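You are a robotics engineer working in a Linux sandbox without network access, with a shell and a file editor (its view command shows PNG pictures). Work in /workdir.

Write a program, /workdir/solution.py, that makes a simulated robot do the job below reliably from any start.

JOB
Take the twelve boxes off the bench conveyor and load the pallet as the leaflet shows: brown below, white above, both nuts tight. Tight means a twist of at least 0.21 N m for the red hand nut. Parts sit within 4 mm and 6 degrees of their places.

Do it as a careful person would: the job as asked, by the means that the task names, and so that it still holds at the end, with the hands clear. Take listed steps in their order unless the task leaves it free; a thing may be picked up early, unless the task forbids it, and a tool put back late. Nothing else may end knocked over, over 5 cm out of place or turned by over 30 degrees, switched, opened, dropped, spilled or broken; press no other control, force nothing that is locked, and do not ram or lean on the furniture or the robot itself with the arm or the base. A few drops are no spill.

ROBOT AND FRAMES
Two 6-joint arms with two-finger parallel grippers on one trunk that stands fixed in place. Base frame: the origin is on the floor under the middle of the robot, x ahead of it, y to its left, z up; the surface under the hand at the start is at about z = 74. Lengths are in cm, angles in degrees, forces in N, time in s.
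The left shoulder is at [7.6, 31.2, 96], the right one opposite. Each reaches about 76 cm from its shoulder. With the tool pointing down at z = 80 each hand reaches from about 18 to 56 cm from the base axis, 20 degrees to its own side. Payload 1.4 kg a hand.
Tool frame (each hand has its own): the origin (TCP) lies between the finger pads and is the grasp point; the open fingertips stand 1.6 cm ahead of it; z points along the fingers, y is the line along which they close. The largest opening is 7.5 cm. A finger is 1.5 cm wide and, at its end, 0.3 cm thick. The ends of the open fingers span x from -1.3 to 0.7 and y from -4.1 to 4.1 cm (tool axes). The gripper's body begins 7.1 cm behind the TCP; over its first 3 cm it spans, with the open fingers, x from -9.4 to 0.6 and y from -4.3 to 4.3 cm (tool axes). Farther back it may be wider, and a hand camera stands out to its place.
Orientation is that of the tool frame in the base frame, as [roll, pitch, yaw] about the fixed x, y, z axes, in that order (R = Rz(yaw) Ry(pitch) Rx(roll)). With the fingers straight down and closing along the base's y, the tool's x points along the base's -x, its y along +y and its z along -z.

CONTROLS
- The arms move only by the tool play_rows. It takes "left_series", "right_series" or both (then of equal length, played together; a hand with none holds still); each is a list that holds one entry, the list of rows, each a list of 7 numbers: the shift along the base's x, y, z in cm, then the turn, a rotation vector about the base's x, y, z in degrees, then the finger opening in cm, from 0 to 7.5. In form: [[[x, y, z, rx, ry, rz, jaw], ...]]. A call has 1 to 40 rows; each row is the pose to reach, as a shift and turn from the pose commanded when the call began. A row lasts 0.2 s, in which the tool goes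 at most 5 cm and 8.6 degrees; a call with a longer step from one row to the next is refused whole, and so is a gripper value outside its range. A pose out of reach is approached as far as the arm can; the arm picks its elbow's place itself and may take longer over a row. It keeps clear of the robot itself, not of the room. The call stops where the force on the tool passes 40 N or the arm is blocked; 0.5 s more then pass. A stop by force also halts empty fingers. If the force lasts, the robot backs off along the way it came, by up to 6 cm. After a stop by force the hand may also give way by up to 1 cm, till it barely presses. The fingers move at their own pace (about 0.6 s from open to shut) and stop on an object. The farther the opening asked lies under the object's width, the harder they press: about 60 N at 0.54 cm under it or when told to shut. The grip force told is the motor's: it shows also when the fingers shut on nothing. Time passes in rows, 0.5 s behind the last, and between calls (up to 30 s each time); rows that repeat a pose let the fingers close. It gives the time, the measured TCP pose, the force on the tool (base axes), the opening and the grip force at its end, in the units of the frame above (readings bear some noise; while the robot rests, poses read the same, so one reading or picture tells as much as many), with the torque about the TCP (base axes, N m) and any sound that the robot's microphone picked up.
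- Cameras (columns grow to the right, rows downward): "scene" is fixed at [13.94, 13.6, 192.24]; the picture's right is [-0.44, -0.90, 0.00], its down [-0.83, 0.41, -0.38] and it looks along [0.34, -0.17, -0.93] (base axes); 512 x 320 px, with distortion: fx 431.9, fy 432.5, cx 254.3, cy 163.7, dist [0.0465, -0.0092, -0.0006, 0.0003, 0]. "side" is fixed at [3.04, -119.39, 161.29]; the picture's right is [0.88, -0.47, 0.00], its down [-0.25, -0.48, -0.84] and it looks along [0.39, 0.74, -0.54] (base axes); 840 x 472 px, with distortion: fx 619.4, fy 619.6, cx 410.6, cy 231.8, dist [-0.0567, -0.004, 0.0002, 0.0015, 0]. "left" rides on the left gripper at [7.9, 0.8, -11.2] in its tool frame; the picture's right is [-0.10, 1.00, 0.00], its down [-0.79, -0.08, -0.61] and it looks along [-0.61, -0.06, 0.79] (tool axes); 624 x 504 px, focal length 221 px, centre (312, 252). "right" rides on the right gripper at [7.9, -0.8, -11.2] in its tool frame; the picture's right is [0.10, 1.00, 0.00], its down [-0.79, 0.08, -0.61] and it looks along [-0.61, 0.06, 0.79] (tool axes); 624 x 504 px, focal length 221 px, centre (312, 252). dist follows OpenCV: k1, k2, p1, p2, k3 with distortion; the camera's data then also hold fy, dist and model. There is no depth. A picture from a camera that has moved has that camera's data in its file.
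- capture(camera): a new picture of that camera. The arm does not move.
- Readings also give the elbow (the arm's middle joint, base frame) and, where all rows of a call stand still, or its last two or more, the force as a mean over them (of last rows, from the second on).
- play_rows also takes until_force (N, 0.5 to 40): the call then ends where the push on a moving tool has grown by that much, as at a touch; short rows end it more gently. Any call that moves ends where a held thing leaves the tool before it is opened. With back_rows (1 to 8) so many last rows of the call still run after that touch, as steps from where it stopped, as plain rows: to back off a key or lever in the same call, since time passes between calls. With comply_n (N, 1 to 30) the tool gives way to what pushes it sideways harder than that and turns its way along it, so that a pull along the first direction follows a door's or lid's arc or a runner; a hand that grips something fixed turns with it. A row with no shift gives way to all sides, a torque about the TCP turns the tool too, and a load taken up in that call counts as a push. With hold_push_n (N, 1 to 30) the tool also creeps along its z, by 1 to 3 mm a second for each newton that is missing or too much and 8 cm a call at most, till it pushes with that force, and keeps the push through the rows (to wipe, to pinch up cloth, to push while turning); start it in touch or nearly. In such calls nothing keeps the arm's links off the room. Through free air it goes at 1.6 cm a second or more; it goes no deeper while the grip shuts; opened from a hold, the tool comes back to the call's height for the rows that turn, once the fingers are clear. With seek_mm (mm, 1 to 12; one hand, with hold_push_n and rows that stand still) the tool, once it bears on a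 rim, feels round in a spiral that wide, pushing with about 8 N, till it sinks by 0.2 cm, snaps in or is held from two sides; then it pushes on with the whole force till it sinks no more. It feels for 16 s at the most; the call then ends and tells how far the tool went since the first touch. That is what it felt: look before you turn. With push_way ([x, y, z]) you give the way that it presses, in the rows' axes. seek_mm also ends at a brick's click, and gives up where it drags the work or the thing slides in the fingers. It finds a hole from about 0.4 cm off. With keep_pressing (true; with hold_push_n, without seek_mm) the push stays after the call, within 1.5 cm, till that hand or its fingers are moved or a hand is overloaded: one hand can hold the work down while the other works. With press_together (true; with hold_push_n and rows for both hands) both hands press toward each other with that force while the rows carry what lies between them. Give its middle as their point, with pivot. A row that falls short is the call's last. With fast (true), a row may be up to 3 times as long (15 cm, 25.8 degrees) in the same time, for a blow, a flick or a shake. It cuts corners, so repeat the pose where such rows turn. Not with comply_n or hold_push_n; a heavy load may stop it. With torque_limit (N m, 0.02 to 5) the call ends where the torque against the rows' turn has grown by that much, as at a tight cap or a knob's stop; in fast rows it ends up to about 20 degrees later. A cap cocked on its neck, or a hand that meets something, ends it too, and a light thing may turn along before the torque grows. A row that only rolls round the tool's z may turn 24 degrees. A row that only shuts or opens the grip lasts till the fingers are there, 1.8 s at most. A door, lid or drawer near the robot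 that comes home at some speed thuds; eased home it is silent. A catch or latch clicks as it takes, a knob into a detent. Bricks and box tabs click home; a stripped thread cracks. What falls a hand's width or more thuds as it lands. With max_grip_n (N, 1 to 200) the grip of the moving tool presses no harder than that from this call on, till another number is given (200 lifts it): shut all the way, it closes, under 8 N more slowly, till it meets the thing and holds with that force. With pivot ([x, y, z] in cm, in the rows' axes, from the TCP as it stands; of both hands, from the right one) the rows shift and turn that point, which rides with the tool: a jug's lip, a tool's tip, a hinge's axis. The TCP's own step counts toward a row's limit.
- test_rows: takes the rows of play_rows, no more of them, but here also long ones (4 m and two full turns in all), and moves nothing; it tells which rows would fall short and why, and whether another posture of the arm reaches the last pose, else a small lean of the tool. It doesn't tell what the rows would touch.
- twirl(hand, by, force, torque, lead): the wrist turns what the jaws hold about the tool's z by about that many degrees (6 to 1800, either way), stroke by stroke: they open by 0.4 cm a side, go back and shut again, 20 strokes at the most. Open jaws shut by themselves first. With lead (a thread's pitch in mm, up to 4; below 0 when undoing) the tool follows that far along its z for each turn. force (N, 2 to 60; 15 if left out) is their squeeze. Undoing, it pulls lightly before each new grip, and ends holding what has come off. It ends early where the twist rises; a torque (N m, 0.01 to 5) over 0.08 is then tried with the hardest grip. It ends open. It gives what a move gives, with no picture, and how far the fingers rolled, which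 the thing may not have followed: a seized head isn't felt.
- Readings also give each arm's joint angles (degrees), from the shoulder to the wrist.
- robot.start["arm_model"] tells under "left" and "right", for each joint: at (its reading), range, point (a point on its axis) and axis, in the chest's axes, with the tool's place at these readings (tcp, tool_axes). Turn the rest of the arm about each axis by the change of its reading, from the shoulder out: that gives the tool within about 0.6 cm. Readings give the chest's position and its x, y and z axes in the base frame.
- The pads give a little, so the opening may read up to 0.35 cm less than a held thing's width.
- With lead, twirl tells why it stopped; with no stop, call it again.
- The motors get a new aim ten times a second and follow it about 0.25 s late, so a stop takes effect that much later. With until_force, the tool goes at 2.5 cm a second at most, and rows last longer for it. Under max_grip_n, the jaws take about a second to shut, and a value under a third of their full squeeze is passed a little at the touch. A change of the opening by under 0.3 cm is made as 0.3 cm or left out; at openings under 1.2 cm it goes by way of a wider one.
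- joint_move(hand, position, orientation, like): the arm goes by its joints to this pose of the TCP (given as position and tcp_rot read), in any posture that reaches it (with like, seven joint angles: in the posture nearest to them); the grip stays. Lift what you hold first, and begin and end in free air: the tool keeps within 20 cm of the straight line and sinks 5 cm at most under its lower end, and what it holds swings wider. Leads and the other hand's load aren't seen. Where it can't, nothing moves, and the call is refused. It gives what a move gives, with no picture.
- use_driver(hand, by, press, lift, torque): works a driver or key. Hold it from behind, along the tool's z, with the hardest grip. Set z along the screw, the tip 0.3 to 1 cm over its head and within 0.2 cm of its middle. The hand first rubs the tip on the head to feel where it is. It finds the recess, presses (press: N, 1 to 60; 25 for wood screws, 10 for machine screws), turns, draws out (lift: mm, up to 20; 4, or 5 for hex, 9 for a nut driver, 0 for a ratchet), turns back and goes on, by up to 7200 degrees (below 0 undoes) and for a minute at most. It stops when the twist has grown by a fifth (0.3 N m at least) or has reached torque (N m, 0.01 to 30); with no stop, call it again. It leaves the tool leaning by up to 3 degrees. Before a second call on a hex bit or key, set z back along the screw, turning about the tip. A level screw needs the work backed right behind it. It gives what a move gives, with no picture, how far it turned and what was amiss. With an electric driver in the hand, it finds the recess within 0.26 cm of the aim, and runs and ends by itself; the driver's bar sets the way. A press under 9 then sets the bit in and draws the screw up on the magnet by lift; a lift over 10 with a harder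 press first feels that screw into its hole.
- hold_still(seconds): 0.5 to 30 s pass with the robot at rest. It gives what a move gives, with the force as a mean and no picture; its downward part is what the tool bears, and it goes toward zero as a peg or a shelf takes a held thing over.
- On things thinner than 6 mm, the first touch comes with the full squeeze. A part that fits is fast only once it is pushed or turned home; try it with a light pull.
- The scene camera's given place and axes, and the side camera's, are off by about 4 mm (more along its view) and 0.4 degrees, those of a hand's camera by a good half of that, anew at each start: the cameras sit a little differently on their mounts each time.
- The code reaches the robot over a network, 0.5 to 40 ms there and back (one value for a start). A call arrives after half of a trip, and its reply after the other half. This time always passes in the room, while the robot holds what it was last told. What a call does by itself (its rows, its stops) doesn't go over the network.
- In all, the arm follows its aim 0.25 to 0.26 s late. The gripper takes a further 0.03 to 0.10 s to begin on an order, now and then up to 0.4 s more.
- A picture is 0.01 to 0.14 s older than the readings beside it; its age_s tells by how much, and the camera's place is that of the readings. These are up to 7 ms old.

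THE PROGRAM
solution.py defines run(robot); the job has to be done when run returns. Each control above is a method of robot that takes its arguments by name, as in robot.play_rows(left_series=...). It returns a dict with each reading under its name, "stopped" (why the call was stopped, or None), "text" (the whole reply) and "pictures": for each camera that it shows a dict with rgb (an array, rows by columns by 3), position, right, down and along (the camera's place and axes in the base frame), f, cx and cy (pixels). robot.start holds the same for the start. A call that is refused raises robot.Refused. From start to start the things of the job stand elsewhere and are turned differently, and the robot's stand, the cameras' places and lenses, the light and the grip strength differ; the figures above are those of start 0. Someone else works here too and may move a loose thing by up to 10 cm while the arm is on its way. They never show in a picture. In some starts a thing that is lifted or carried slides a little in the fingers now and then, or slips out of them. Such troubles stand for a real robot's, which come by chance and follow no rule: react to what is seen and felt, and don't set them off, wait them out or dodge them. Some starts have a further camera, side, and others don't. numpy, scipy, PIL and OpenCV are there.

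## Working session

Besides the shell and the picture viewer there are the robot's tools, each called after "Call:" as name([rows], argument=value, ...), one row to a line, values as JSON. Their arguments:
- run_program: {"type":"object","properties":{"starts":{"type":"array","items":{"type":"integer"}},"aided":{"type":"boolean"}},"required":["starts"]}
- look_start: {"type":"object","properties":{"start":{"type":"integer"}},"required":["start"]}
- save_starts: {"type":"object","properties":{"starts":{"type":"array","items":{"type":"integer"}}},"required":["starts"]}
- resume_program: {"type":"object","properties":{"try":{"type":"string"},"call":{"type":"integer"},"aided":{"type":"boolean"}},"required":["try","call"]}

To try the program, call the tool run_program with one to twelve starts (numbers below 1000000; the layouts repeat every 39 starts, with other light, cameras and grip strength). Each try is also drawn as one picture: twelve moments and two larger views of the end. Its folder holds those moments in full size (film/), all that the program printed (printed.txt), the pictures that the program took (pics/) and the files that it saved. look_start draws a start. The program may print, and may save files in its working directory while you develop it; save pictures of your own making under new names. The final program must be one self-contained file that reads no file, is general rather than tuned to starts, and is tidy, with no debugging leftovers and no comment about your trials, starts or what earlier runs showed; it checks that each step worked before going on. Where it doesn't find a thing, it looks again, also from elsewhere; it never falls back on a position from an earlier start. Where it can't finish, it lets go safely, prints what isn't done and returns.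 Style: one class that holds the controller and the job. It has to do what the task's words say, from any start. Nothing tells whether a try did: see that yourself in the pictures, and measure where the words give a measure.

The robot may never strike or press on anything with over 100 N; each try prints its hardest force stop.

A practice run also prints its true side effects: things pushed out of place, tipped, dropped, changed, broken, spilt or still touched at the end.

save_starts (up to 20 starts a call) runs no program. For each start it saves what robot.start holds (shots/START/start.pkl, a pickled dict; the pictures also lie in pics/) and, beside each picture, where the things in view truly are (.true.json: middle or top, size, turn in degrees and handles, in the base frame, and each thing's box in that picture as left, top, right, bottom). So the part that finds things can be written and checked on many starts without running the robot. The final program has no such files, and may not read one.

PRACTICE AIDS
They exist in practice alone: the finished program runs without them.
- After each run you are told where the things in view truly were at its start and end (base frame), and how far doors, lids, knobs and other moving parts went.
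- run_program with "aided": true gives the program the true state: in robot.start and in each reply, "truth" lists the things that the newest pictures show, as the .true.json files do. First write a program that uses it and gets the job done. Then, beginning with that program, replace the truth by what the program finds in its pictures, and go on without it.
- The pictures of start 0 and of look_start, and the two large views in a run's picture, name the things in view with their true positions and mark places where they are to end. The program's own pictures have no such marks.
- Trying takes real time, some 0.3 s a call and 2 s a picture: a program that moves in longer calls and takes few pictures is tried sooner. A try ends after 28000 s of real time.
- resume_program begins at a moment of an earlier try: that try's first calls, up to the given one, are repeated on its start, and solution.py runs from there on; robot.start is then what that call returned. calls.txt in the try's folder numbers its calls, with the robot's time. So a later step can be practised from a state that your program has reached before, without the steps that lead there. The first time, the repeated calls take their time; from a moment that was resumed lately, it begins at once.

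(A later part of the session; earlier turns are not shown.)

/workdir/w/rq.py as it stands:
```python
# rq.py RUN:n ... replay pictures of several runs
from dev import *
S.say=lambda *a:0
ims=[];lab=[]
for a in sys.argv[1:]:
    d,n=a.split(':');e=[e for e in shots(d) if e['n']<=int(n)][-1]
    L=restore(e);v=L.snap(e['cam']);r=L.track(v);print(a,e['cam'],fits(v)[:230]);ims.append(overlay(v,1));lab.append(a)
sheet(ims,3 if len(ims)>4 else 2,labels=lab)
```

```bash
cd /workdir/w; for s in 41 77 56 68 53 46 42 90 50 58; do ./lg 028_start$s 3000 | grep -E "Trouble|SEARCH|MOVE" | awk -v s=$s '/Trouble/{t=$2" "$5" "$6" "$7" "$8} /SEARCH/{l=$0} /MOVE/{if(l!="")print s,t,"=>",substr(l,index(l,"SEARCH")+7); l=""}'; done | cut -c1-150; python rq.py 028_start77:177 028_start50:90 028_start68:311 028_start68:327 028_start42:336 028_start77:384 | cut -c1-200
```

```text
41 #95 the right arm was => b3 2 [.74 .69 .67] [44.11 10.58 81.8] [. .03 1.] moved 3.36
41 #237 b4 is not where => b4 2 [.72 .66 .71] [45.48 11.26 81.63] [. -. 1.] moved .1
77 #53 the right arm was => pallet 2 [.68 .66 .64] [54.57 -19.37 75.07] [-. . 1.] moved 3.42
77 #179 something is in the => b2 2 [.76 .67 .64] [44.61 6.24 80.68] [.97 -.23 -.] moved 2.57
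77 #206 b2 is not where => b2 2 [.68 .59 .66] [38.39 30.47 78.98] [-.97 -.26 .] moved .07
77 #384 w6 is not where => w6 2 [.66 .59 .61] [49.65 5.16 81.67] [. .01 1.] moved 3.08
56 #194 plate is not where => plate 2 [.72 .67 .63] [37.42 -39.18 74.15] [. . 1.] moved 6.13
56 #342 post 1 cannot be => post 1 2 [.77 .66 .61] [40.13 1.64 79.74] [-. -. 1.] moved .16
68 #311 w2 is not where => w2 2 [.65 .65 .64] [38.65 22.67 81.68] [. -.01 1.] moved .04
68 #327 w3 is not where => w3 2 [.68 .61 .62] [45.57 22.47 81.67] [-. -.01 1.] moved .04
53 #157 the left arm was => b6 2 [.67 .62 .6] [63.12 15.59 81.65] [-. -.01 1.] moved 2.77
46 #129 the right arm was => b5 2 [.72 .57 .7] [49.42 9.87 81.64] [-. -. 1.] moved 3.2
42 #336 post 1 is not => post 1 2 [.74 .66 .56] [38.73 2.54 80.08] [.01 . 1.] moved .09
90 #148 the left arm was => b5 2 [.73 .67 .65] [58.85 14.82 81.84] [-. .05 1.] moved 13.22
90 #232 the right arm was => plate 2 [.66 .64 .56] [40.16 -40.34 74.43] [-.03 . 1.] moved 13.73
50 #21 nut 2 is not => nut 2 2 [.79 .72 .64] [41.03 -18.04 74.84] [-. . 1.] moved 7.27
50 #92 something is in the => b1 2 [.72 .64 .63] [40. 21.64 81.67] [-. -.01 1.] moved 2.05
58 #177 b5 cannot be placed => b5 2 [.73 .64 .69] [57.46 16.38 82.46] [-.01 .15 .99] moved .5
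58 #233 b3 cannot be placed => b3 2 [.61 .68 .68] [61.39 17.98 81.67] [-.02 -. 1.] moved 1.88
028_start77:177 right white1:266/.60/.98 white5:185/.48/.98 brown6:180/.61/.99 brown2:172/.39/.88 brown4:127/.63/.98 white6:101/.71/.94 white3:56/.68/.99 white4:36/.66/.97 white2:19/.33/.38 conveyor:5
028_start50:90 right white6:275/.65/.99 brown1:152/.36/.80 white1:150/.56/.95 brown5:123/.56/.98 brown6:122/.59/.99 brown2:98/.61/.98 white4:92/.61/.97 white5:57/.44/.99 post1:55/.69/.97 brown4:41/.58
028_start68:311 right white3:216/.57/.86 white2:142/.27/.84 conveyor:693/.58/.97
028_start68:327 right white2:133/.56/.77 white3:104/.06/.78 conveyor:739/.58/.96
028_start42:336 left rack:507/.63/.80 pallet:444/.47/.70 plate:178/.45/.45 post3:118/.52/.80 post4:118/.64/.85 post2:117/.27/.79 white4:115/.49/.74 white5:97/.51/.85 post1:93/.15/.76 nut1:66/.61/.98 w
028_start77:384 right white5:201/.48/.99 white6:133/.06/.78 white4:119/.62/.98 white2:53/.41/.98 white3:37/.30/.98 white1:20/.36/.89 conveyor:736/.59/.91
```

View /workdir/w/a.png

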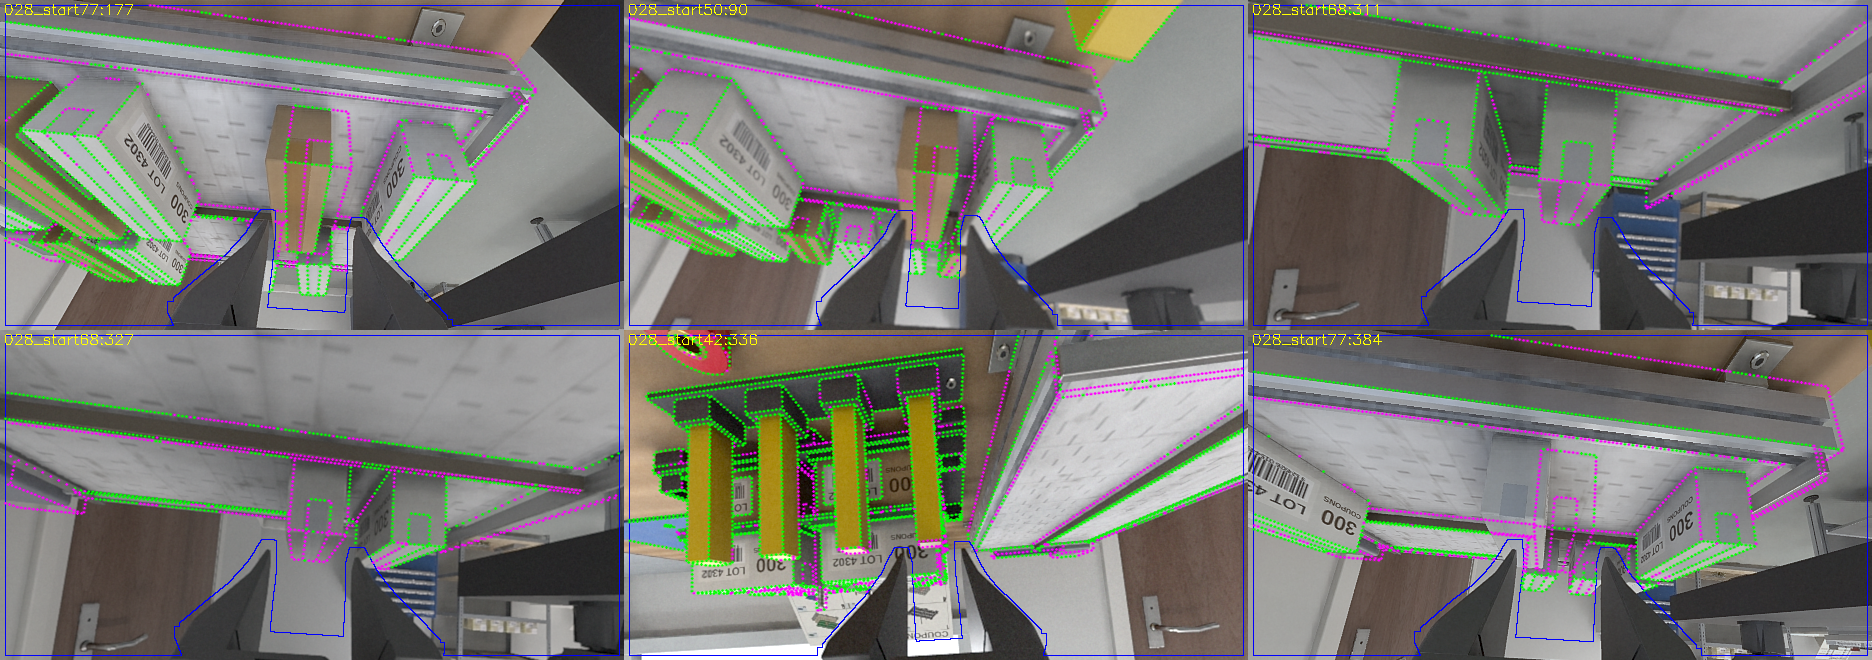

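```bash
cd /workdir/src; wc -l *.py | grep -v _res; cat build.sh; cat p7_hands.py
```

```text
    43 devtail.py
    14 drop.py
   182 p1_geometry.py
   154 p2_parts.py
   255 p3_vision.py
   475 p4_model.py
   177 p5_move.py
   159 p6_plan.py
   283 p7_hands.py
    77 p8_pallet.py
    59 p8a_nuts.py
   104 p9_job.py
    10 x1.py
     2 x2.py
     2 x3.py
    11 x4.py
    17 x5.py
  2024 total
#!/bin/sh
# build.sh [experiment.py]: dev build; build.sh final: clean build
cd /workdir/src
if [ "$1" = final ]; then cat p[0-9]*.py | grep -v '# DEV$' > ../solution.py; else cat p[0-9]*.py devtail.py ${1:-x_all.py} > ../solution.py; fi
python -c "import ast;ast.parse(open('/workdir/solution.py').read())" && wc -l ../solution.py
    # ---- finding things

    def overview(self):
        """A picture from above with the arms away."""
        for hand in SIDE:
            self.park(hand)
        return self.snap("scene")

    def lookouts(self, hand):
        return carry(self.world("bench") @ inverse(shift(*FURNITURE["bench"])), np.array(LOOKOUTS[hand]))

    def search_views(self):
        """Pictures to search in: from above, then from one lookout after another."""
        yield self.overview()
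        for hand in SIDE:
            for point in self.lookouts(hand):
                with suppress(RuntimeError):
                    view = self.peer_at(point, [hand])
                    yield self.snap("scene")
                    yield view

    def find(self, names):
        """Find those of these parts that have not been seen yet."""
        views = self.search_views()
        while missing := [name for name in names if name not in self.parts]:
            view = next(views, None)
            say('  seek', missing) if 1 < len(missing) < 17 else None  # DEV
            if view is None:
                raise RuntimeError("not found: " + ", ".join(missing))
            self.discover(view, missing)

    def recover(self, name, overview):
        """Find out where a part has got to. It counts as found when pictures from three sides agree."""
        last, close_ups = self.world(name), []
        beneath = np.r_[last[:2, 3], self.ground(last[None, :2, 3], [name])]
        for number, spot in enumerate([beneath] * 3 + [point for hand in SIDE for point in self.lookouts(hand)]):
            with suppress(RuntimeError):
                view = self.peer_at(self.middle(name) if name in self.parts else spot, unlike=close_ups)
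                self.put(f"close-up {len(close_ups) % 3}", self.world(view.frame), np.repeat((0.05, 0.1), 3), "rack")
                view.frame = f"close-up {len(close_ups) % 3}"
                close_ups.append(view)
            outcome = self.search([overview] + close_ups[-3:], name, last)
            say('  SEARCH', name, len(close_ups), np.array(outcome.fits), self.middle(name), self.world(name)[:3, 2], 'moved', norm(difference(last, self.world(name))[:3]))  # DEV
            self.doubt(name, np.array(SET_DOWN) / 2)
            if sum(fit > FAIR for fit in outcome.fits) >= 3 - number // 4:
                return
            if outcome.fit < POOR and len(outcome.fits) > 1:
                self.put(name, last, STRAYED)
                self.parts.remove(name)
        raise RuntimeError(f"{name} is not to be found")

    def examine(self, *names):
        """Take a close look at these parts, and make sure where they are."""
        self.confirm(self.peer_at(np.mean([self.middle(name) for name in names], 0)), *names)

    def take_stock(self):
        """Check from above that the loose parts are where the model has them, and find those in doubt."""
        overview = self.overview()
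        fits = self.track(overview).fits
        self.doubtful = [name for name in MOVABLE if name in self.doubtful or name not in self.parts
                         or fits.get(name, GOOD) < FAIR and name not in self.stowed]
        say('  STOCK', {n: round(fits.get(n, -1), 2) for n in self.doubtful})  # DEV
        while self.doubtful:
            self.recover(self.doubtful[0], overview)
            del self.doubtful[0]

    def look(self, hand):
        """Correct the model by a picture of a hand's camera. If little fits, the arm may be far off its readings."""
        view, before, best = self.snap(hand), self.remembered(), Record(support=-np.inf)
        for share in (0, 0.3, 0.6):
            self.recall(before)
            self.doubt(hand + " base", share * np.repeat((1.6, 0), 3))
            self.doubt((hand, "offset"), share * np.array(JOINT_ERRORS["offset"]))
            verdict = self.track(view)
            support = sum(sorted((+verdict.support).values())[:-1])    # one part alone may just have been moved
            if support > 1.5 * best.support + 10:
                view.verdict, best = verdict, Record(support=support, memory=self.remembered())
            say('  REALIGN', share, verdict.overall, support, view.verdict is verdict) if share or verdict.overall < 0.42 else None  # DEV
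            if view.verdict.overall > (FAIR + CLEAR) / 2:
                break
        in_place = [fit > FAIR for name, fit in view.verdict.fits.items()
                    if self.parent[name] in (None, "rack") and name not in self.doubtful]
        if len(in_place) >= 3 and np.mean(in_place) < 0.5 and view.verdict.overall < FAIR:
            self.recall(before)
            raise RuntimeError(f"the {hand} camera does not see what it should")
        self.recall(best.memory)
        return view

    def check_grip(self, view, name):
        """Find out from a picture whether a held part has slid in the fingers. Tells how well it fits."""
        hand, fit = self.parent[name], view.verdict.fits.get(name, GOOD)
        if name in POSTS:    # only its ends show how it is turned, so even a good fit proves little
            slides = spin(y=(-24, -16, -8, 8, 16, 24))
        elif fit < CLEAR:
            slides = moved(spin(y=np.linspace(-24, 24, 13)), self.random.normal(size=(13, 6)) * SLID)
        else:
            return fit
        poses = self.world(hand) @ shift(z=PINCH) @ slides @ shift(z=-PINCH) @ self.local[name]
        was = self.local[name]  # DEV
        fit = max(fit, self.best_fit([view], name, [(T, SLID) for T in poses], 3 if name in POSTS else 8).fit)
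        say('  REGRIP', name, fit, difference(was, self.local[name])) if was is not self.local[name] else None  # DEV
        return fit

    def confirm(self, view, *names):
        """Make sure by a hand camera's picture where these parts are."""
        say('  look', {n: np.round([view.fit.get(n, [0])[0], view.verdict.fits.get(n, -1)], 2).tolist() for n in names}, 'bad', [n for n, f in view.verdict.fits.items() if f < FAIR])  # DEV
        for name in names:
            fit, held = view.verdict.fits.get(name, GOOD), self.parent[name] in SIDE
            needed = POOR / 2 if held else POOR if name in self.parent.values() else FAIR
            if held:
                fit = self.check_grip(view, name)
            elif fit < CLEAR and needed == FAIR:
                T = self.world(name)  # DEV
                poses = self.world(name) @ shift((0, -0.8, 0.8))
                fit = max(fit, self.best_fit([view], name, [(T, FOUND) for T in poses], 8).fit)
                say('  REFIT', name, fit, difference(T, self.world(name)))  # DEV
            if fit < needed / 2 ** self.misses[name]:    # what keeps turning up again is just hard to see
                self.misses[name] += 1
                self.doubtful.append(name)
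                raise RuntimeError(f"{name} is not where it was")

    # ---- picking and placing

    def close_on(self, hand, name, width, force):
        """Shut the fingers, wait till they press steadily, and make sure that they have met something."""
        reply = self.play(hand, self.posture(hand), jaw=0, hold=2, max_grip_n=force)
        for _ in range(8):
            before = self.opening[hand]
            if reply[hand + "_gripper_force"] > 20 and before < width + 0.03:
                break
            reply = self.robot.hold_still(seconds=0.6)
            self.take_reply(reply, [])
            if reply[hand + "_gripper_force"] > 15 and self.opening[hand] > before - 0.03:
                break
        say('  closed', self.opening[hand], reply[hand + "_gripper_force"])  # DEV
        if self.opening[hand] < width - 0.6:
            raise RuntimeError(f"the fingers missed {name}")

    def let_go(self, hand, opening):
        """Ease off, open the fingers and draw them clear."""
        self.glide(hand, self.world(hand), free=False)
        self.trim[hand] = self.trim[hand].clip(-0.3, 0.3)
        self.glide(hand, self.world(hand), jaw=opening, hold=1, free=False)
        name = self.load(hand)
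        if name:
            self.put(name, self.world(name), SET_DOWN)
        self.glide(hand, backed(self.world(hand), HOVER), pace=1.2, hold=1)

    def come_over(self, hand, name, approach, opening):
        """Hover over a part and look. Tells whether the part lies as it did when the approach was planned."""
        self.park(OTHER[hand])
        planned = self.world(name) @ approach
        self.travel(hand, backed(planned, HOVER), opening)
        self.doubt(name, JOSTLED)
        self.confirm(self.look(hand), name)
        return norm(difference(planned, self.world(name) @ approach) * (1, 1, 1, 0.15, 0.15, 0.15)) < 1

    def reach_down(self, hand, target):
        """Lower the hovering hand, and make sure that nothing was in its way."""
        self.glide(hand, backed(target, HOVER - 0.5), target)
        say('  at grip', difference(target, self.world(hand)))  # DEV
        if norm(difference(target, self.world(hand))[:3]) > 0.3:
            self.glide(hand, target)
        if norm(difference(target, self.world(hand))[:3]) > 0.7:
            raise RuntimeError(f"something is in the way of the {hand} fingers")

    def pick(self, move):
        """Take up the part over which the hand hovers, and see how it sits in the fingers."""
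        hand, name = move.hand, move.name
        self.taken_from = self.world(name)
        target = self.taken_from @ move.approach
        self.reach_down(hand, target)
        self.close_on(hand, name, move.width, GRIP_FORCE[kind_of(name)])
        as_it_stood = inverse(self.world(hand)) @ self.world(name)
        # Closing squares the part with the fingers and centres it between them.
        miss = difference(np.eye(4), inverse(target) @ self.world(hand)) * (1, 0, 1, 0, 1, 0)
        self.put(name, self.world(hand) @ inverse(move.grip @ moved(np.eye(4), miss)), IN_GRIP, hand)
        self.glide(hand, backed(target, HOVER), hold=1)
        if self.opening[hand] > move.width + 0.3:
            self.put(name, self.world(hand) @ as_it_stood, STRAYED, hand)
        was = self.local[name]  # DEV
        self.check_grip(self.look(hand), name)
        say('  lifted', self.opening[hand], 'in hand', difference(was, self.local[name]), 'trim', self.trim[hand])  # DEV

    def place(self, hand, name, seat):
        held = Record(tools=inverse(self.local[name])[None], width=np.array([self.opening[hand]]))
        (cost,), (turn,), (opening,) = self.place_costs(hand, name, held, seat)
        if np.isinf(cost):
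            raise RuntimeError(f"{name} cannot be placed as it is held")
        say('  place', cost, difference(np.eye(4), turn), opening)  # DEV

        def aim(height, ahead=0):
            tool = self.world(seat.parent) @ shift(z=height) @ seat.local @ turn @ inverse(self.local[name])
            return pose(p=ahead * np.cross(tool[:3, 1], (0, 0, 1))) @ tool

        def offset():
            return difference(self.world(seat.parent) @ seat.local @ turn, self.world(name))

        self.travel(hand, aim(seat.entry + 1.5))
        for attempt, ahead in enumerate((0, 0, 0.3, -0.3, 0, 0.55, -0.55)):    # the camera judges distance worst
            # Below this height it is in. A box that hangs askew in the fingers reads a little high.
            level = max(seat.entry - 0.4, min(0.17 + 0.15 * attempt, 0.5)) if seat.parent else np.inf
            self.doubt(name, np.array(SLID) / 2)
            was = self.local[name]  # DEV
            if seat.parent:
                self.confirm(self.look(hand), name, "pallet")
            else:
                self.check_grip(self.look(hand), name)
            say('  hover', offset(), 'slid', difference(was, self.local[name]))  # DEV
            if seat.entry:
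                self.settle(hand, aim(seat.entry + 0.6, ahead), 0.25 if name in BOXES else 0.15)
                say('  settled', offset())  # DEV
            pressed = aim(seat.entry - 1, ahead)
            self.glide(hand, pressed, pace=0.5, free=False)
            say('  down', offset())  # DEV
            if offset()[2] > level:
                angles = np.arange(14) + self.random.uniform(0, 7)
                radii = np.r_[np.linspace(0.15, 0.5, 13), 0]
                self.glide(hand, *shift(radii * np.cos(angles), radii * np.sin(angles)) @ pressed, free=False)
                say('  wiggled', offset())  # DEV
            if offset()[2] < level:
                break
            self.glide(hand, aim(seat.entry + 0.8), hold=1)
            self.doubt(seat.parent, JOSTLED)
        else:
            raise RuntimeError(f"{name} does not go in")
        if seat.entry > POCKET_DEPTH:
            self.glide(hand, aim(-1), free=False)
            say('  home', offset())  # DEV
        self.let_go(hand, opening)
        if seat.parent:
            self.doubt(seat.parent, JOSTLED)
        self.put(name, self.world(seat.parent) @ seat.local, SET_DOWN, seat.parent)
        self.confirm(self.look(hand), name)

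    def sits(self, name, seat):
        """Whether a part is seen to be in a seat."""
        T = self.world(name)
        off = difference(nearest(self.world(seat.parent) @ seat.local @ symmetries(kind_of(name)), T), T)
        self.off = off if norm(off[:3]) < 3 else getattr(self, 'off', None)  # DEV
        if name in NUTS:
            return norm(off[:2]) < 0.6 and -THREAD_RUN - 0.5 < off[2] < 0.5 and norm(off[3:5]) < 12
        return norm(off[:2]) < 0.36 and -0.5 < off[2] < 0.25 and norm(off[3:]) < 5

    # ---- getting out of trouble

    def put_down(self, hand):
        """Set what a hand holds on a free spot nearby, or back where it was taken from."""
        name = self.load(hand)
        back = self.taken_from @ symmetries(kind_of(name))
        tools = np.vstack([back, self.free_spots(name, self.world(name))]) @ inverse(self.local[name])
        cost, opening = self.stances(hand, tools, shift(z=HOVER) @ tools, np.full(len(tools), self.opening[hand]),
                                     self.solids([name]))
        cost[:len(back)] += 0 if kind_of(name) in HANDLE else DETOUR
        if not np.isfinite(cost).any():
            raise RuntimeError(f"there is no room to put {name} down")
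        k = (cost + norm(tools[:, :3, 3] - self.world(hand)[:3, 3], axis=1) / 5).argmin()
        self.travel(hand, shift(z=HOVER) @ tools[k])
        self.glide(hand, shift(z=-1) @ tools[k], pace=0.5, free=False)
        self.let_go(hand, opening[k])
        self.doubtful.append(name)

    def withdraw(self, hand):
        """Get a hand out of whatever it was doing, empty it and park it."""
        self.trim[hand] = np.zeros(6)
        if self.load(hand) and self.opening[hand] < EMPTY:
            self.forget(self.load(hand))
        if not self.load(hand) and not self.jaw[hand]:
            self.let_go(hand, self.opening[hand] + 1)
        for _ in range(4):
            if self.gaps(hand, self.posture(hand), self.opening[hand], self.solids([hand])) < 2:
                with suppress(RuntimeError):
                    self.glide(hand, shift(z=3) @ self.world(hand))
        if self.load(hand):
            self.put_down(hand)
        self.park(hand)

    def stand_clear(self):
        self.take_reply(self.robot.hold_still(seconds=1), [])
        for hand in SIDE:
            if not self.parked(hand):
                self.withdraw(hand)
```

```bash
cd /workdir/src; cat p4_model.py
```

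```text
# ------------------------------------------------------------------------------------- controller

BOXES = [f"{colour} box {k}" for colour in ("brown", "white") for k in range(1, 7)]
POSTS, NUTS = [f"post {k}" for k in range(1, 5)], ["nut 1", "nut 2"]
MOVABLE = ["pallet", "plate", "lid"] + NUTS + BOXES + POSTS
# Standard deviations of a pose: shift along, and turn about, the axes of what it rests on.
FOUND = (0.6, 0.6, 0.01, 0.02, 0.02, 4)
SET_DOWN = (0.3, 0.3, 0.1, 1.5, 1.5, 3)
JOSTLED = (0.1, 0.1, 0, 0, 0, 0.4)
IN_GRIP = (0.25, 0.06, 0.25, 0.6, 2.5, 0.6)
SLID = (0.4, 0.06, 0.4, 2.5, 5, 0.5)
STRAYED = (0.8, 0.8, 0.3, 4, 4, 7)
HAULED = (1.2, 1.2, 0, 0, 0, 6)
JOINT_ERRORS = {"offset": (0.5, 0.7, 0.7, 3.5, 3, 3), "sag": (0, 0.5, 0.5, 2, 2, 0), "play": 0}

POOR, FAIR, CLEAR, GOOD = 0.22, 0.35, 0.48, 0.58    # grades of how well a part fits a picture
HOVER = 3.6    # how far above a grip the hand stops to look
DETOUR = 12    # the cost of an extra move, in the units of strain
PINCH = 0.8    # the fingers' ends hold a part about this far ahead of the TCP
TILTS = np.arange(-56, 41, 8)    # of the tool about its closing line; below 0 the camera is underneath
FULL_GRIP = 200
GRIP_FORCE = {"brown": 30, "white": 30, "post": 40, "nut": 40, "plate": FULL_GRIP, "lid": FULL_GRIP, "pallet": 40}
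SNUG, TIGHT = 0.17, 0.42    # twist of a nut that meets the lid, and of one that is done: twice what is asked
WRIST_STIFFNESS = 0.145    # N m for each degree that the hand turns less than told
EASY_REACH = 56    # a pallet whose sockets lie farther ahead is drawn up for loading
TRIM_LIMIT = np.array([5, 5, 5, 15, 15, 8])    # how far each soft joint may be aimed past its goal
# Where each hand's camera looks, as seen from the post rack: the first two to calibrate, all to search.
LOOKOUTS = {"right": [(12, -6, 3), (10, -22, 3), (4, -40, 0), (26, -42, 0), (0, 0, 3)],
            "left": [(10, 10, 6), (8, 22, 8), (26, 28, 8), (14, 44, 3)]}
CUBE_TURNS = pose(Rotation.create_group("O").as_matrix().round())


def kind_of(name):
    return name.split()[0]


def cheapest(moves):
    return min(moves, key=lambda move: move.cost)


def backed(tools, distance):
    """Tool poses drawn upward without a step along the closing line."""
    up = (0, 0, 1) - tools[..., :3, 1] * tools[..., 2, 1, None]
    return pose(p=distance * up / norm(up, axis=-1, keepdims=True)) @ tools


def pitched(tools, angle):
    """Tool poses leant along the closing line, about the fingertips."""
    tips = tools @ shift(z=FINGER[0][0])
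    turn = angle * np.cross(tools[..., :3, 1], (0, 0, 1))
    return moved(tips, np.concatenate([0 * turn, turn], -1)) @ shift(z=-FINGER[0][0])


def symmetries(kind):
    """The turns after which a part fills the same place."""
    turns = spin(z=np.arange(0, 360, {"post": 90, "nut": 15}.get(kind, 180)))
    if kind in ("post", "nut"):
        return np.vstack([turns, shift(z=SIZE[kind][2]) @ spin(x=180) @ turns])
    return turns


class PalletLoader:
    """The model of the bench, the control of the arms, and the job."""

    def __init__(self, robot):
        self.robot = robot
        self.random = np.random.default_rng(0)
        self.parts = []                     # things whose place is known
        self.parent, self.local = {}, {}    # every frame's pose in its parent frame
        self.error = {}                     # joint errors: constant, from gravity, and from play
        self.slot, self.covariance = {}, np.zeros((0, 0))
        self.joints, self.reading, self.opening = {}, {}, {}
        self.stowed = []                    # parts that have been loaded and checked
        self.home = None                    # where the pallet was found
        self.taken_from = None              # where the last part was picked up
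        self.backdrop = None                # the first scene picture, blank where loose parts stood
        self.balked = []                    # tool poses at which something went wrong
        self.doubtful = []                  # parts that may no longer be where the model has them
        self.misses = Counter()             # how often each part was not recognized where it was expected
        self.put("trunk", np.eye(4), (2, 2, 0.4, 0.6, 0.6, 1))    # the model takes the bench to be level
        for hand in SIDE:
            self.put(hand + " base", np.eye(4), (4, 4, 2, 0.25, 0.9, 0.25), "trunk")
            self.parent[hand] = hand + " base"
            for source, spread in JOINT_ERRORS.items():
                self.error[hand, source] = np.zeros(6)
                self.doubt((hand, source), spread)
            # Whatever the errors, in mid-workspace the fingertips lie close to where they are read.
            self.joints[hand] = np.array([0, 45, 70, 65, 0, 0])
            self.local[hand] = forward(hand, self.joints[hand])
            rows = solve(twist_basis(self.world(hand)), self.leverage(hand) - self.leverage("trunk"))[:3]
            linked = rows @ self.covariance
            self.covariance -= linked.T @ solve(linked @ rows.T + 0.17 ** 2 * np.eye(3), linked)
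        self.take_reply(robot.start, SIDE)
        self.command, self.jaw = dict(self.reading), dict.fromkeys(SIDE, FULL_OPENING)
        self.trim = {hand: np.zeros(6) for hand in SIDE}

    # ---- the model: frames with uncertain poses

    def world(self, name):
        return np.eye(4) if name is None else self.world(self.parent[name]) @ self.local[name]

    def middle(self, name):
        return (self.world(name) @ shift(z=SIZE[kind_of(name)][2] / 2))[:3, 3]

    def put(self, name, T, spread, parent=None):
        """Take a frame to be at T from now on, fixed to its parent."""
        self.parent[name], self.local[name] = parent, inverse(self.world(parent)) @ T
        self.doubt(name, spread, afresh=True)
        if kind_of(name) in MESHES and name not in self.parts:
            self.parts.append(name)

    def forget(self, name):
        """Take a part to be missing; its last pose is kept as a hint for the search."""
        self.put(name, self.world(name), STRAYED)
        self.parts.remove(name)

    def doubt(self, name, spread, afresh=False):
        """Add to the uncertainty of a frame or of a set of joint errors."""
        if name not in self.slot:
            self.slot[name] = slice(len(self.covariance), len(self.covariance) + 6)
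            self.covariance = np.pad(self.covariance, (0, 6))
        slot = self.slot[name]
        if afresh:
            self.covariance[slot] = self.covariance[:, slot] = 0
        axes = np.kron(np.eye(2), self.local.get(name, np.eye(4))[:3, :3])
        self.covariance[slot, slot] += axes.T * np.square(spread) @ axes

    def leverage(self, name):
        """Motion of a frame about the origin per unit of each of the filter's unknowns."""
        if name is None:
            return np.zeros((6, len(self.covariance)))
        result, T = self.leverage(self.parent[name]), self.world(name)
        if name in SIDE:
            by_joint = twist_basis(pose(p=T[:3, 3])) @ jacobian(name, self.joints[name])
            result[:, self.slot[name, "offset"]] = result[:, self.slot[name, "play"]] = by_joint
            result[:, self.slot[name, "sag"]] = by_joint * gravity_load(name, self.joints[name])
        else:
            result[:, self.slot[name]] = twist_basis(T)
        return result

    def correct(self, change):
        for name, slot in self.slot.items():
            if name in self.error:
                self.error[name] = self.error[name] + change[slot]
            else:
                self.local[name] = self.local[name] @ moved(np.eye(4), change[slot])
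        for hand in SIDE:
            self.local[hand] = forward(hand, self.posture(hand))

    def joint_error(self, hand, joints):
        sag = self.error[hand, "sag"] * gravity_load(hand, joints)
        return self.error[hand, "offset"] + self.error[hand, "play"] + sag

    def posture(self, hand):
        """The true joint angles."""
        return self.joints[hand] + self.joint_error(hand, self.joints[hand])

    def take_reply(self, reply, hands_moved):
        for hand, side in SIDE.items():
            turn = Rotation.from_euler("xyz", reply[hand + "_tcp_rot"], degrees=True)
            self.reading[hand] = pose(turn.as_matrix(), reply[hand + "_position"])
            self.joints[hand] = backward(hand, self.reading[hand])
            if np.isnan(self.joints[hand]).any():
                a = reply[hand + "_joint angles"]
                self.joints[hand] = np.array([-side * a[0], a[1], a[3], a[4], side * (a[5] - 90), -side * a[6]])
            self.opening[hand] = reply[hand + "_opening"]
            if hand in hands_moved:
                slot = self.slot[hand, "play"]
                self.error[hand, "play"] = 0.8 * self.error[hand, "play"]
                self.covariance[slot] *= 0.8
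                self.covariance[:, slot] *= 0.8
                self.doubt((hand, "play"), (0.09, 0.05, 0.05, 0.15, 0.15, 0.15))
            self.local[hand] = forward(hand, self.posture(hand))

    def rides_on(self, name, frame):
        return name is not None and (name == frame or self.rides_on(self.parent[name], frame))

    def load(self, hand):
        """What the hand holds, or None."""
        return next((name for name in self.parts if self.parent[name] == hand), None)

    def solids(self, without=(), extra=()):
        """Blocks to keep clear of, as clearance takes them; extra is a list of (kind, pose)."""
        things = [(kind_of(name), self.world(name)) for name in self.parts
                  if not any(self.rides_on(name, other) for other in without)]
        blocks = []
        for kind, T in things + [("trunk", self.world("trunk"))] + list(extra):
            into = inverse(T).astype(np.float32)
            for x, y, a, b, low, high in SOLIDS[kind]:
                middle, size = np.float32([[x, y, (low + high) / 2], [a, b, high - low]])[..., None]
                blocks.append((into[:3, :3], into[:3, 3:] - middle, size / 2))
        return blocks

    def ground(self, places, without=()):
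        """Height of the uppermost broad surface at each place (x, y)."""
        height = np.full(len(places), BENCH_TOP - 1)
        for name in self.parts:
            T, ignored = self.world(name), any(self.rides_on(name, other) for other in (*without, *SIDE))
            if kind_of(name) not in ("leaflet", "nut", "post") and T[2, 2] > 0.98 and not ignored:
                _, _, a, b, _, top = SOLIDS[kind_of(name)][0]
                local = (places - T[:2, 3]) @ T[:2, :2]
                over = (np.abs(local) < (a / 2, b / 2)).all(1) | (name == "bench")
                height = np.maximum(height, over * (T[2, 3] + top + local @ T[2, :2]))
        return height

    # ---- seeing

    def snap(self, camera):
        """A new picture, undistorted, with a mask of where the robot is not in the way."""
        picture = self.robot.capture(camera=camera)["pictures"][camera]
        focal = np.array([picture["f"], picture.get("fy", picture["f"])])
        centre = np.array([picture["cx"], picture["cy"]]) - 0.5
        rgb = np.asarray(picture["rgb"], np.uint8)
        if np.any(picture.get("dist", 0)):
            matrix = np.vstack([np.c_[np.diag(focal), centre], (0, 0, 1)])
            rgb = cv2.undistort(rgb, matrix, np.array(picture["dist"], float))
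        frame = camera + " camera"
        if frame not in self.local:
            u, _, v = np.linalg.svd(np.c_[picture["right"], picture["down"], picture["along"]])
            spread, parent = ((0.2, 0.3), camera) if camera in SIDE else ((0.5, 0.4), "trunk")
            self.put(frame, pose(u @ v, picture["position"]), np.repeat(spread, 3), parent)
        if camera in SIDE:
            rgb = rgb[:int(centre[1] + 0.36 * focal[1]) // 2 * 2]    # below this is the gripper's body
        view = Record(frame=frame, eye=self.world(frame), far=camera not in SIDE,
                      rgb=neutralized(rgb), focal=focal, centre=centre)
        view.clear = self.robot_mask(view) == 0
        drawing = self.draw(view)
        ids = drawing.ids[::2, ::2] * view.clear
        if ids.any():    # the exposure varies: make the picture as bright as the model
            view.rgb *= np.median(drawing.colours.sum(1)[ids[ids > 0]] / (view.rgb[ids > 0].sum(1) + 1))
        return view

    def robot_mask(self, view):
        mask = np.zeros(view.rgb.shape[:2], np.uint8)
        for hand in SIDE:
            T, half = self.world(hand), self.opening[hand] / 2
            if self.parent[view.frame] == hand:
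                hulls = [[(x, side * y, z) for z, back, t in FINGER for x in (back, 0.78) for y in (half, half + t)]
                         for side in (-1, 1)]
                hulls = [hull[k:k + 8] for hull in hulls for k in range(0, len(hull) - 4, 4)]
                for hull in hulls + [rectangle(-4.3, 0, 10.2, 2 * half + 4.8, -5.9)]:
                    pixels = project(view, carry(T, np.array(hull))).astype(np.int32)
                    cv2.fillConvexPoly(mask, cv2.convexHull(pixels), 1)
            else:
                middles, radii = self.arm_spheres(hand, self.posture(hand), self.opening[hand])
                depths = carry(inverse(view.eye), middles)[:, 2]
                for pixel, radius, depth in zip(project(view, middles).astype(int).tolist(), radii, depths):
                    if depth > 5:
                        cv2.circle(mask, pixel, int((radius + 0.7) / depth * view.focal[0]), 1, -1)
        return cv2.dilate(mask, np.ones((11, 11)), borderValue=1)

    def draw(self, view):
        view.eye = self.world(view.frame)
        meshes = FAR_MESHES if view.far else MESHES
        shadowed = {name: 0 if name in POSTS else 0.5 for name in map(self.load, SIDE)}    # by the gripper
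        return render(view, [(meshes[kind_of(name)], self.world(name), shadowed.get(name, 1)) for name in self.parts])

    def align(self, view):
        """Where a camera's direction is very uncertain, get it roughly right from the picture as a whole."""
        basis = twist_basis(self.world(view.frame))
        rows = solve(basis, self.leverage(view.frame))
        spread = rows @ self.covariance @ rows.T
        if np.trace(spread[3:, 3:]) > 2 ** 2:
            drawing = self.draw(view)
            edges = edge_points(view, drawing)
            if len(edges.uv) > 100:
                motion = -align_pictures(view, paint(view, drawing, 200), edges, edges.owner >= 0, view.eye,
                                         np.linalg.cholesky(spread), self.random)
                matrix = basis.T @ edges.slope.T @ edges.slope @ basis / (len(edges.uv) * 1.5 ** 2)
                gain = self.covariance @ rows.T @ solve(np.eye(6) + matrix @ spread, matrix)
                self.correct(gain @ motion)
                self.covariance = self.covariance - gain @ rows @ self.covariance

    def track(self, view):
        """Correct the model by a picture. Tells how well each part in view fits, and how many edges speak for it."""
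        self.align(view)
        prior, change = self.covariance, np.zeros(len(self.covariance))
        for reach in (12, 5, 3):
            drawing = self.draw(view)
            edges, drawn = edge_points(view, drawing), paint(view, drawing, 10 + 4 * reach)
            count = np.bincount(edges.owner, minlength=len(self.parts))
            step, covariance, fits, support = -change, prior, {}, Counter()
            view.fit = {}  # DEV
            if count.sum() == 0:
                break
            match_edges(view, drawn, edges, reach)
            for number in sorted(np.flatnonzero(count >= 6), key=lambda k: (self.parts[k] == "conveyor", -count[k])):
                name, own, surfaces = self.parts[number], edges.owner == number, drawing.owner == number
                if name in ("bench", "leaflet"):
                    continue
                basis = twist_basis(self.world(name))
                rows = solve(basis, self.leverage(name) - self.leverage(view.frame))
                looseness = np.repeat((0.15, 0.4) if name == "conveyor" else (0.025, 0.12), 3)
                expected, spread = rows @ step, rows @ covariance @ rows.T + np.diag(looseness ** 2)
                matrix, evidence, agreement = fit_motion(edges.slope[own] @ basis, edges.shifts[own],
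                                                         edges.merit[own], expected, spread, reach, self.random)
                telling = ((edges.contrast[own] / 12) ** 2).clip(0.3 * (edges.beyond[own] != number), 1)
                outline = np.average(agreement, weights=telling)
                if reach > 3 or name == "conveyor":
                    outline *= 1.5
                elif not view.far:
                    outline = weakest_agreement(agreement, edges.normal[own] * telling[:, None] ** 0.5)
                colour = np.average([1, *drawing.likeness[surfaces]], weights=[8, *drawing.area[surfaces]])
                view.fit[name] = (count[number], outline, colour, edges.uv[own], agreement)  # DEV
                support[name] = (agreement - 0.5).sum() * (name != "conveyor")    # its model is rough
                fit = outline * (colour > 0.35 or name in ("rack", "pallet") or self.parent[name] is not None)
                if not 0 < fit < FAIR or count[number] >= 25 or agreement.mean() < 0.1:
                    fits[name] = fit
                if fit > FAIR:
                    gain = covariance @ rows.T @ np.linalg.inv(np.eye(6) + matrix @ spread)
                    step = step + gain @ (evidence - matrix @ expected)
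                    covariance = covariance - gain @ matrix @ rows @ covariance
            self.correct(step)
            change += step
        self.covariance = (covariance + covariance.T) / 2
        weight = dict(zip(self.parts, count.clip(0, 300)))
        load = [name for name in fits if self.rides_on(name, "pallet")]
        around = [name for name in fits if self.parent[name] not in SIDE]
        overall, together = (np.average([GOOD, *map(fits.get, names)], weights=[1, *map(weight.get, names)])
                             for names in (around, load))
        # Little shows of a loaded pallet, so it is judged together with its load.
        return Record(fits=fits | {"pallet": together} if load else fits, support=support, overall=overall)

    def scattered(self, name, region, attitudes=np.eye(4)[None], count=30000):
        """Random poses in which a part would rest in a region, given as (pose, length, width)."""
        frame, length, width = region
        x, y, yaw = self.random.uniform(-0.5, 0.5, (3, count)) * np.c_[[length, width, 360]]
        size = np.array(SIZE.get(kind_of(name), (0, 0, 0)))
        middles = pose(p=carry(frame, vector(x, y, 0))) @ spin(z=yaw) @ self.random.choice(attitudes, count)
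        supports = carry(middles, self.random.uniform(-0.4, 0.4, (count, 1, 3)) * size)[:, 0]
        without = [name] if name in self.local else MOVABLE    # at first no part lies on another
        middles[:, 2, 3] = self.ground(supports[:, :2], without) + np.abs(middles[:, 2, :3]) @ size / 2
        return middles @ shift(z=-size[2] / 2)

    def search_maps(self, view, name, paint_name):
        """What resemblance needs of a picture. Like parts, and what has not changed, hardly count."""
        colour = np.array(PAINTS[paint_name])
        others = [other for other in self.parts if not self.rides_on(other, name) and other not in self.doubtful]
        view.eye = self.world(view.frame)
        drawing = render(view, [(MESHES[kind_of(other)], self.world(other), 1) for other in others])
        twins = [number for number, other in enumerate(others) if kind_of(other) == kind_of(name)]
        fresh = view.clear & ~np.isin(drawing.owner, twins)[drawing.ids[::2, ::2]]
        lit, shaded = (likeness(view.rgb, k * colour, GLARE.get(paint_name, 0)) for k in (1, SHADE))
        if view.far:
            lit *= (view.rgb.sum(2) / colour.sum()).clip(0, 1) ** (2 * (paint_name == "white"))
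            if self.backdrop is not None:
                same = norm(cv2.GaussianBlur(view.rgb - self.backdrop, (0, 0), 1.2), axis=2) < 22
                fresh &= cv2.erode(same.astype(np.uint8), np.ones((9, 9))) == 0
        near, slopes = drawing.near[::2, ::2], gradients(view.rgb, 0.8) * view.clear[..., None]
        return Record(colours=np.where(fresh[..., None], np.dstack([lit, shaded]), 0.2).astype(np.float32),
                      screen=np.where(view.clear, near / (1 + 0.8 * near), 3).astype(np.float32),
                      slopes=[np.ascontiguousarray(layers) for layers in np.dsplit(slopes, 2)])

    def candidates(self, views, name, poses, spread):
        """The few poses that fit a part best to some pictures, found by varying the given ones."""
        faces, size = body(kind_of(name)), np.array(SIZE.get(kind_of(name), (0, 0, 0)))
        middle, core = np.vstack([faces[0][0], faces[1][0]]).mean(0), size.min() / 2 - 0.8
        all_maps = [self.search_maps(view, name, faces[0][1]) for view in views]
        solids, promise = self.solids([name, *self.doubtful]), self.random.uniform(0.4, 1, len(poses))
        for view, maps in zip(views, all_maps):
            lively = cv2.GaussianBlur(norm(np.dstack(maps.slopes), axis=2), (0, 0), 8) ** 0.3
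            likely = np.where(view.clear, cv2.blur(maps.colours.max(2), (5, 5)) * lively, 0.15) + 0.02
            promise *= sample(likely, project(view, carry(poses, middle[None])))[:, 0] ** (1 / len(views))
        poses, faces = poses[np.argsort(-promise)[:6000]], faces[:2] if name in NUTS else faces
        for stride in (2, 1.4, 1, 0.5) * (3 if spread == STRAYED else 1) + (0.25, 0):
            centred = poses @ pose(p=middle)
            scores = np.prod([resemblance(view, faces, poses, maps) for view, maps in zip(views, all_maps)], 0)
            scores = scores ** (1 / len(views)) * (clearance(centred[:, None, :3, 3], core, solids) > 0)
            if spread == STRAYED:    # it must rest on something
                scores *= np.exp(-clearance(carry(poses, hull_points(kind_of(name), 4)), 0, solids) ** 2 / 4)
            # Keep the best of each neighbourhood, so that one spot does not crowd out the others.
            order, marks = np.argsort(-scores), np.c_[centred[:, :3, 3], np.abs(poses[:, :3, :3]) @ size / 2]
            best = order[np.sort(np.unique(marks[order] // 1.5, axis=0, return_index=True)[1])[:20]]
            steps = stride * np.array(spread) * self.random.normal(size=(50, len(best), 6))
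            poses = np.vstack([poses[best], *(moved(centred[best], steps) @ pose(p=-middle))])
        self.scores = scores[best[:3]]  # DEV
        apart = norm(marks[best, None] - marks[best], axis=2) > 1
        worthy = scores[best] > max(0.22, 0.75 * scores.max())
        return [poses[k] for k in range(len(best)) if worthy[k] and apart[k, :k].all()][:4]

    def remembered(self):
        return [part.copy() for part in (self.parts, self.parent, self.local, self.error, self.slot, self.covariance)]

    def recall(self, memory):
        self.parts, self.parent, self.local, self.error, self.slot, self.covariance = [part.copy() for part in memory]

    def judge(self, views, name):
        """Correct the model by some pictures. Tells how well a part fits those that show it, and their support."""
        fits, support = [], 0
        for view in views:
            verdict = self.track(view)
            if view.far and len(views) == 1:    # from afar a nut or a post shows too few edges to judge by
                verdict.fits = dict.fromkeys(NUTS + POSTS, GOOD) | verdict.fits
            if name in verdict.fits:
                fits.append(min(verdict.fits.get(part, 0) for part in [name] + POSTS * (name == "rack")))
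            support += verdict.support[name] if self.parent[name] in SIDE else sum(verdict.support.values())
        return Record(fit=np.mean(fits or 0), fits=fits, support=support, memory=self.remembered())

    def enter(self, name, T, spread):
        """Put a part where it is thought to be. With the rack come its posts and the furniture."""
        stays = name in self.parts and (self.parent[name] in SIDE or norm(difference(self.world(name), T)[:3]) < 1)
        self.put(name, T, spread, self.parent[name] if stays else None)
        if name in BOXES + POSTS and self.parent[name] not in SIDE:
            self.doubt(name, (0, 0, 0.08, 1, 1, 0))    # it may sit on a rail, or lean in a socket
        if name == "rack":
            for fixture, place in FURNITURE.items():
                self.put(fixture, T @ shift(*place), (0.2, 0.2, 0.01, 0.02, 0.02, 0.2), name)
            for post, slot in zip(POSTS, RACK_SLOTS):
                self.put(post, T @ shift(*slot, 0.45), (0.04, 0.04, 0.04, 0.5, 0.5, 2), name)

    def best_fit(self, views, name, trials, margin=0):
        """Enter a part where it fits some pictures best: as it is, or else by one of the trials (pose, spread)."""
        before = self.remembered()
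        best = self.judge(views, name) if name in self.parts else Record(fit=0, fits=[], support=-np.inf)
        best.support, best.memory = best.support + margin, before
        for trial in trials:
            self.recall(before)
            self.enter(name, *trial)
            outcome = self.judge(views, name)
            self.tried = getattr(self, 'tried', [])[-30:] + [(self.world(name), outcome.fits, outcome.support)]  # DEV
            if outcome.fit > FAIR and outcome.support > best.support:
                best = outcome
                if best.fit >= GOOD and views[-1].far:
                    break
        self.recall(best.memory)
        return best

    def trace_pallet(self, view):
        """Where the pallet may have slid to, going by the looks of it together with its load."""
        before, T = self.remembered(), self.world("pallet")
        self.put("pallet", T, FOUND)
        drawing = self.draw(view)
        edges = edge_points(view, drawing)
        loaded = np.array([self.rides_on(name, "pallet") for name in self.parts])[edges.owner]
        self.recall(before)
        if loaded.sum() < 20:
            return T
        root = np.diag((4, 4, 0, 0, 0, 8))
        return T @ moved(np.eye(4), align_pictures(view, paint(view, drawing, 200), edges, loaded, T, root, self.random))

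    def discover(self, view, names):
        """Search a picture for parts that have not been seen yet, and enter those that it shows."""
        before = self.remembered()
        for name in names:
            if name == "rack":
                region = shift(40), 70, 140
            else:
                region = (self.world("conveyor"), *BELT_SIZE) if name in BOXES else (self.world("bench"), *BENCH_SIZE)
            poses = self.candidates([view], name, self.scattered(name, region), FOUND)
            self.best_fit([view], name, [(T @ spin(z=180 * (T[0, 0] < 0)), FOUND) for T in poses])
        found = {name: self.world(name) for name in names if name in self.parts}
        self.recall(before)    # the picture is to count only once
        for name, T in found.items():
            height = self.ground(T[None, :2, 3], MOVABLE)[0]
            self.enter(name, shift(*T[:2, 3], height) @ spin(z=heading(T[:3, 0])), FOUND)
        self.track(view)

    def search(self, views, name, last):
        """Search pictures for a part that may have been shifted from its last pose, or lie on a side, or lean."""
        falls, guess = 3 if name in BOXES + POSTS else 1, self.world(name)
        nearby, bench = (pose(p=guess[:3, 3]), 24, 24), (self.world("bench"), *BENCH_SIZE)
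        lying = spin(x=[0, 90, 0], y=[0, 0, 90])[:falls]
        leaning = (spin(*self.random.normal(0, 7 * falls, (2, 300, 1))) @ lying).reshape(-1, 4, 4)
        trials = [(last, FOUND)] + ([(self.trace_pallet(views[0]), FOUND)] if name == "pallet" else [])
        rounds = [(nearby, lying, FOUND), (bench, lying, FOUND)] + [(nearby, leaning, STRAYED)] * (name != "pallet")
        for region, attitudes, spread in rounds:
            for T in self.candidates(views, name, self.scattered(name, region, attitudes), spread):
                T = nearest(T @ symmetries(kind_of(name)), last)
                if all(norm(difference(T, other) / STRAYED) > 1 for other, _ in trials):
                    trials.append((T, spread))
                    if name in BOXES and T[2, 2] < 0.7:    # only tape and label tell its top from its bottom
                        trials.append((T @ shift(z=BOX[2]) @ spin(x=180), spread))
            say('    round', name, len(trials), self.scores)  # DEV
        return self.best_fit(views, name, trials, margin=3 * len(views))
```

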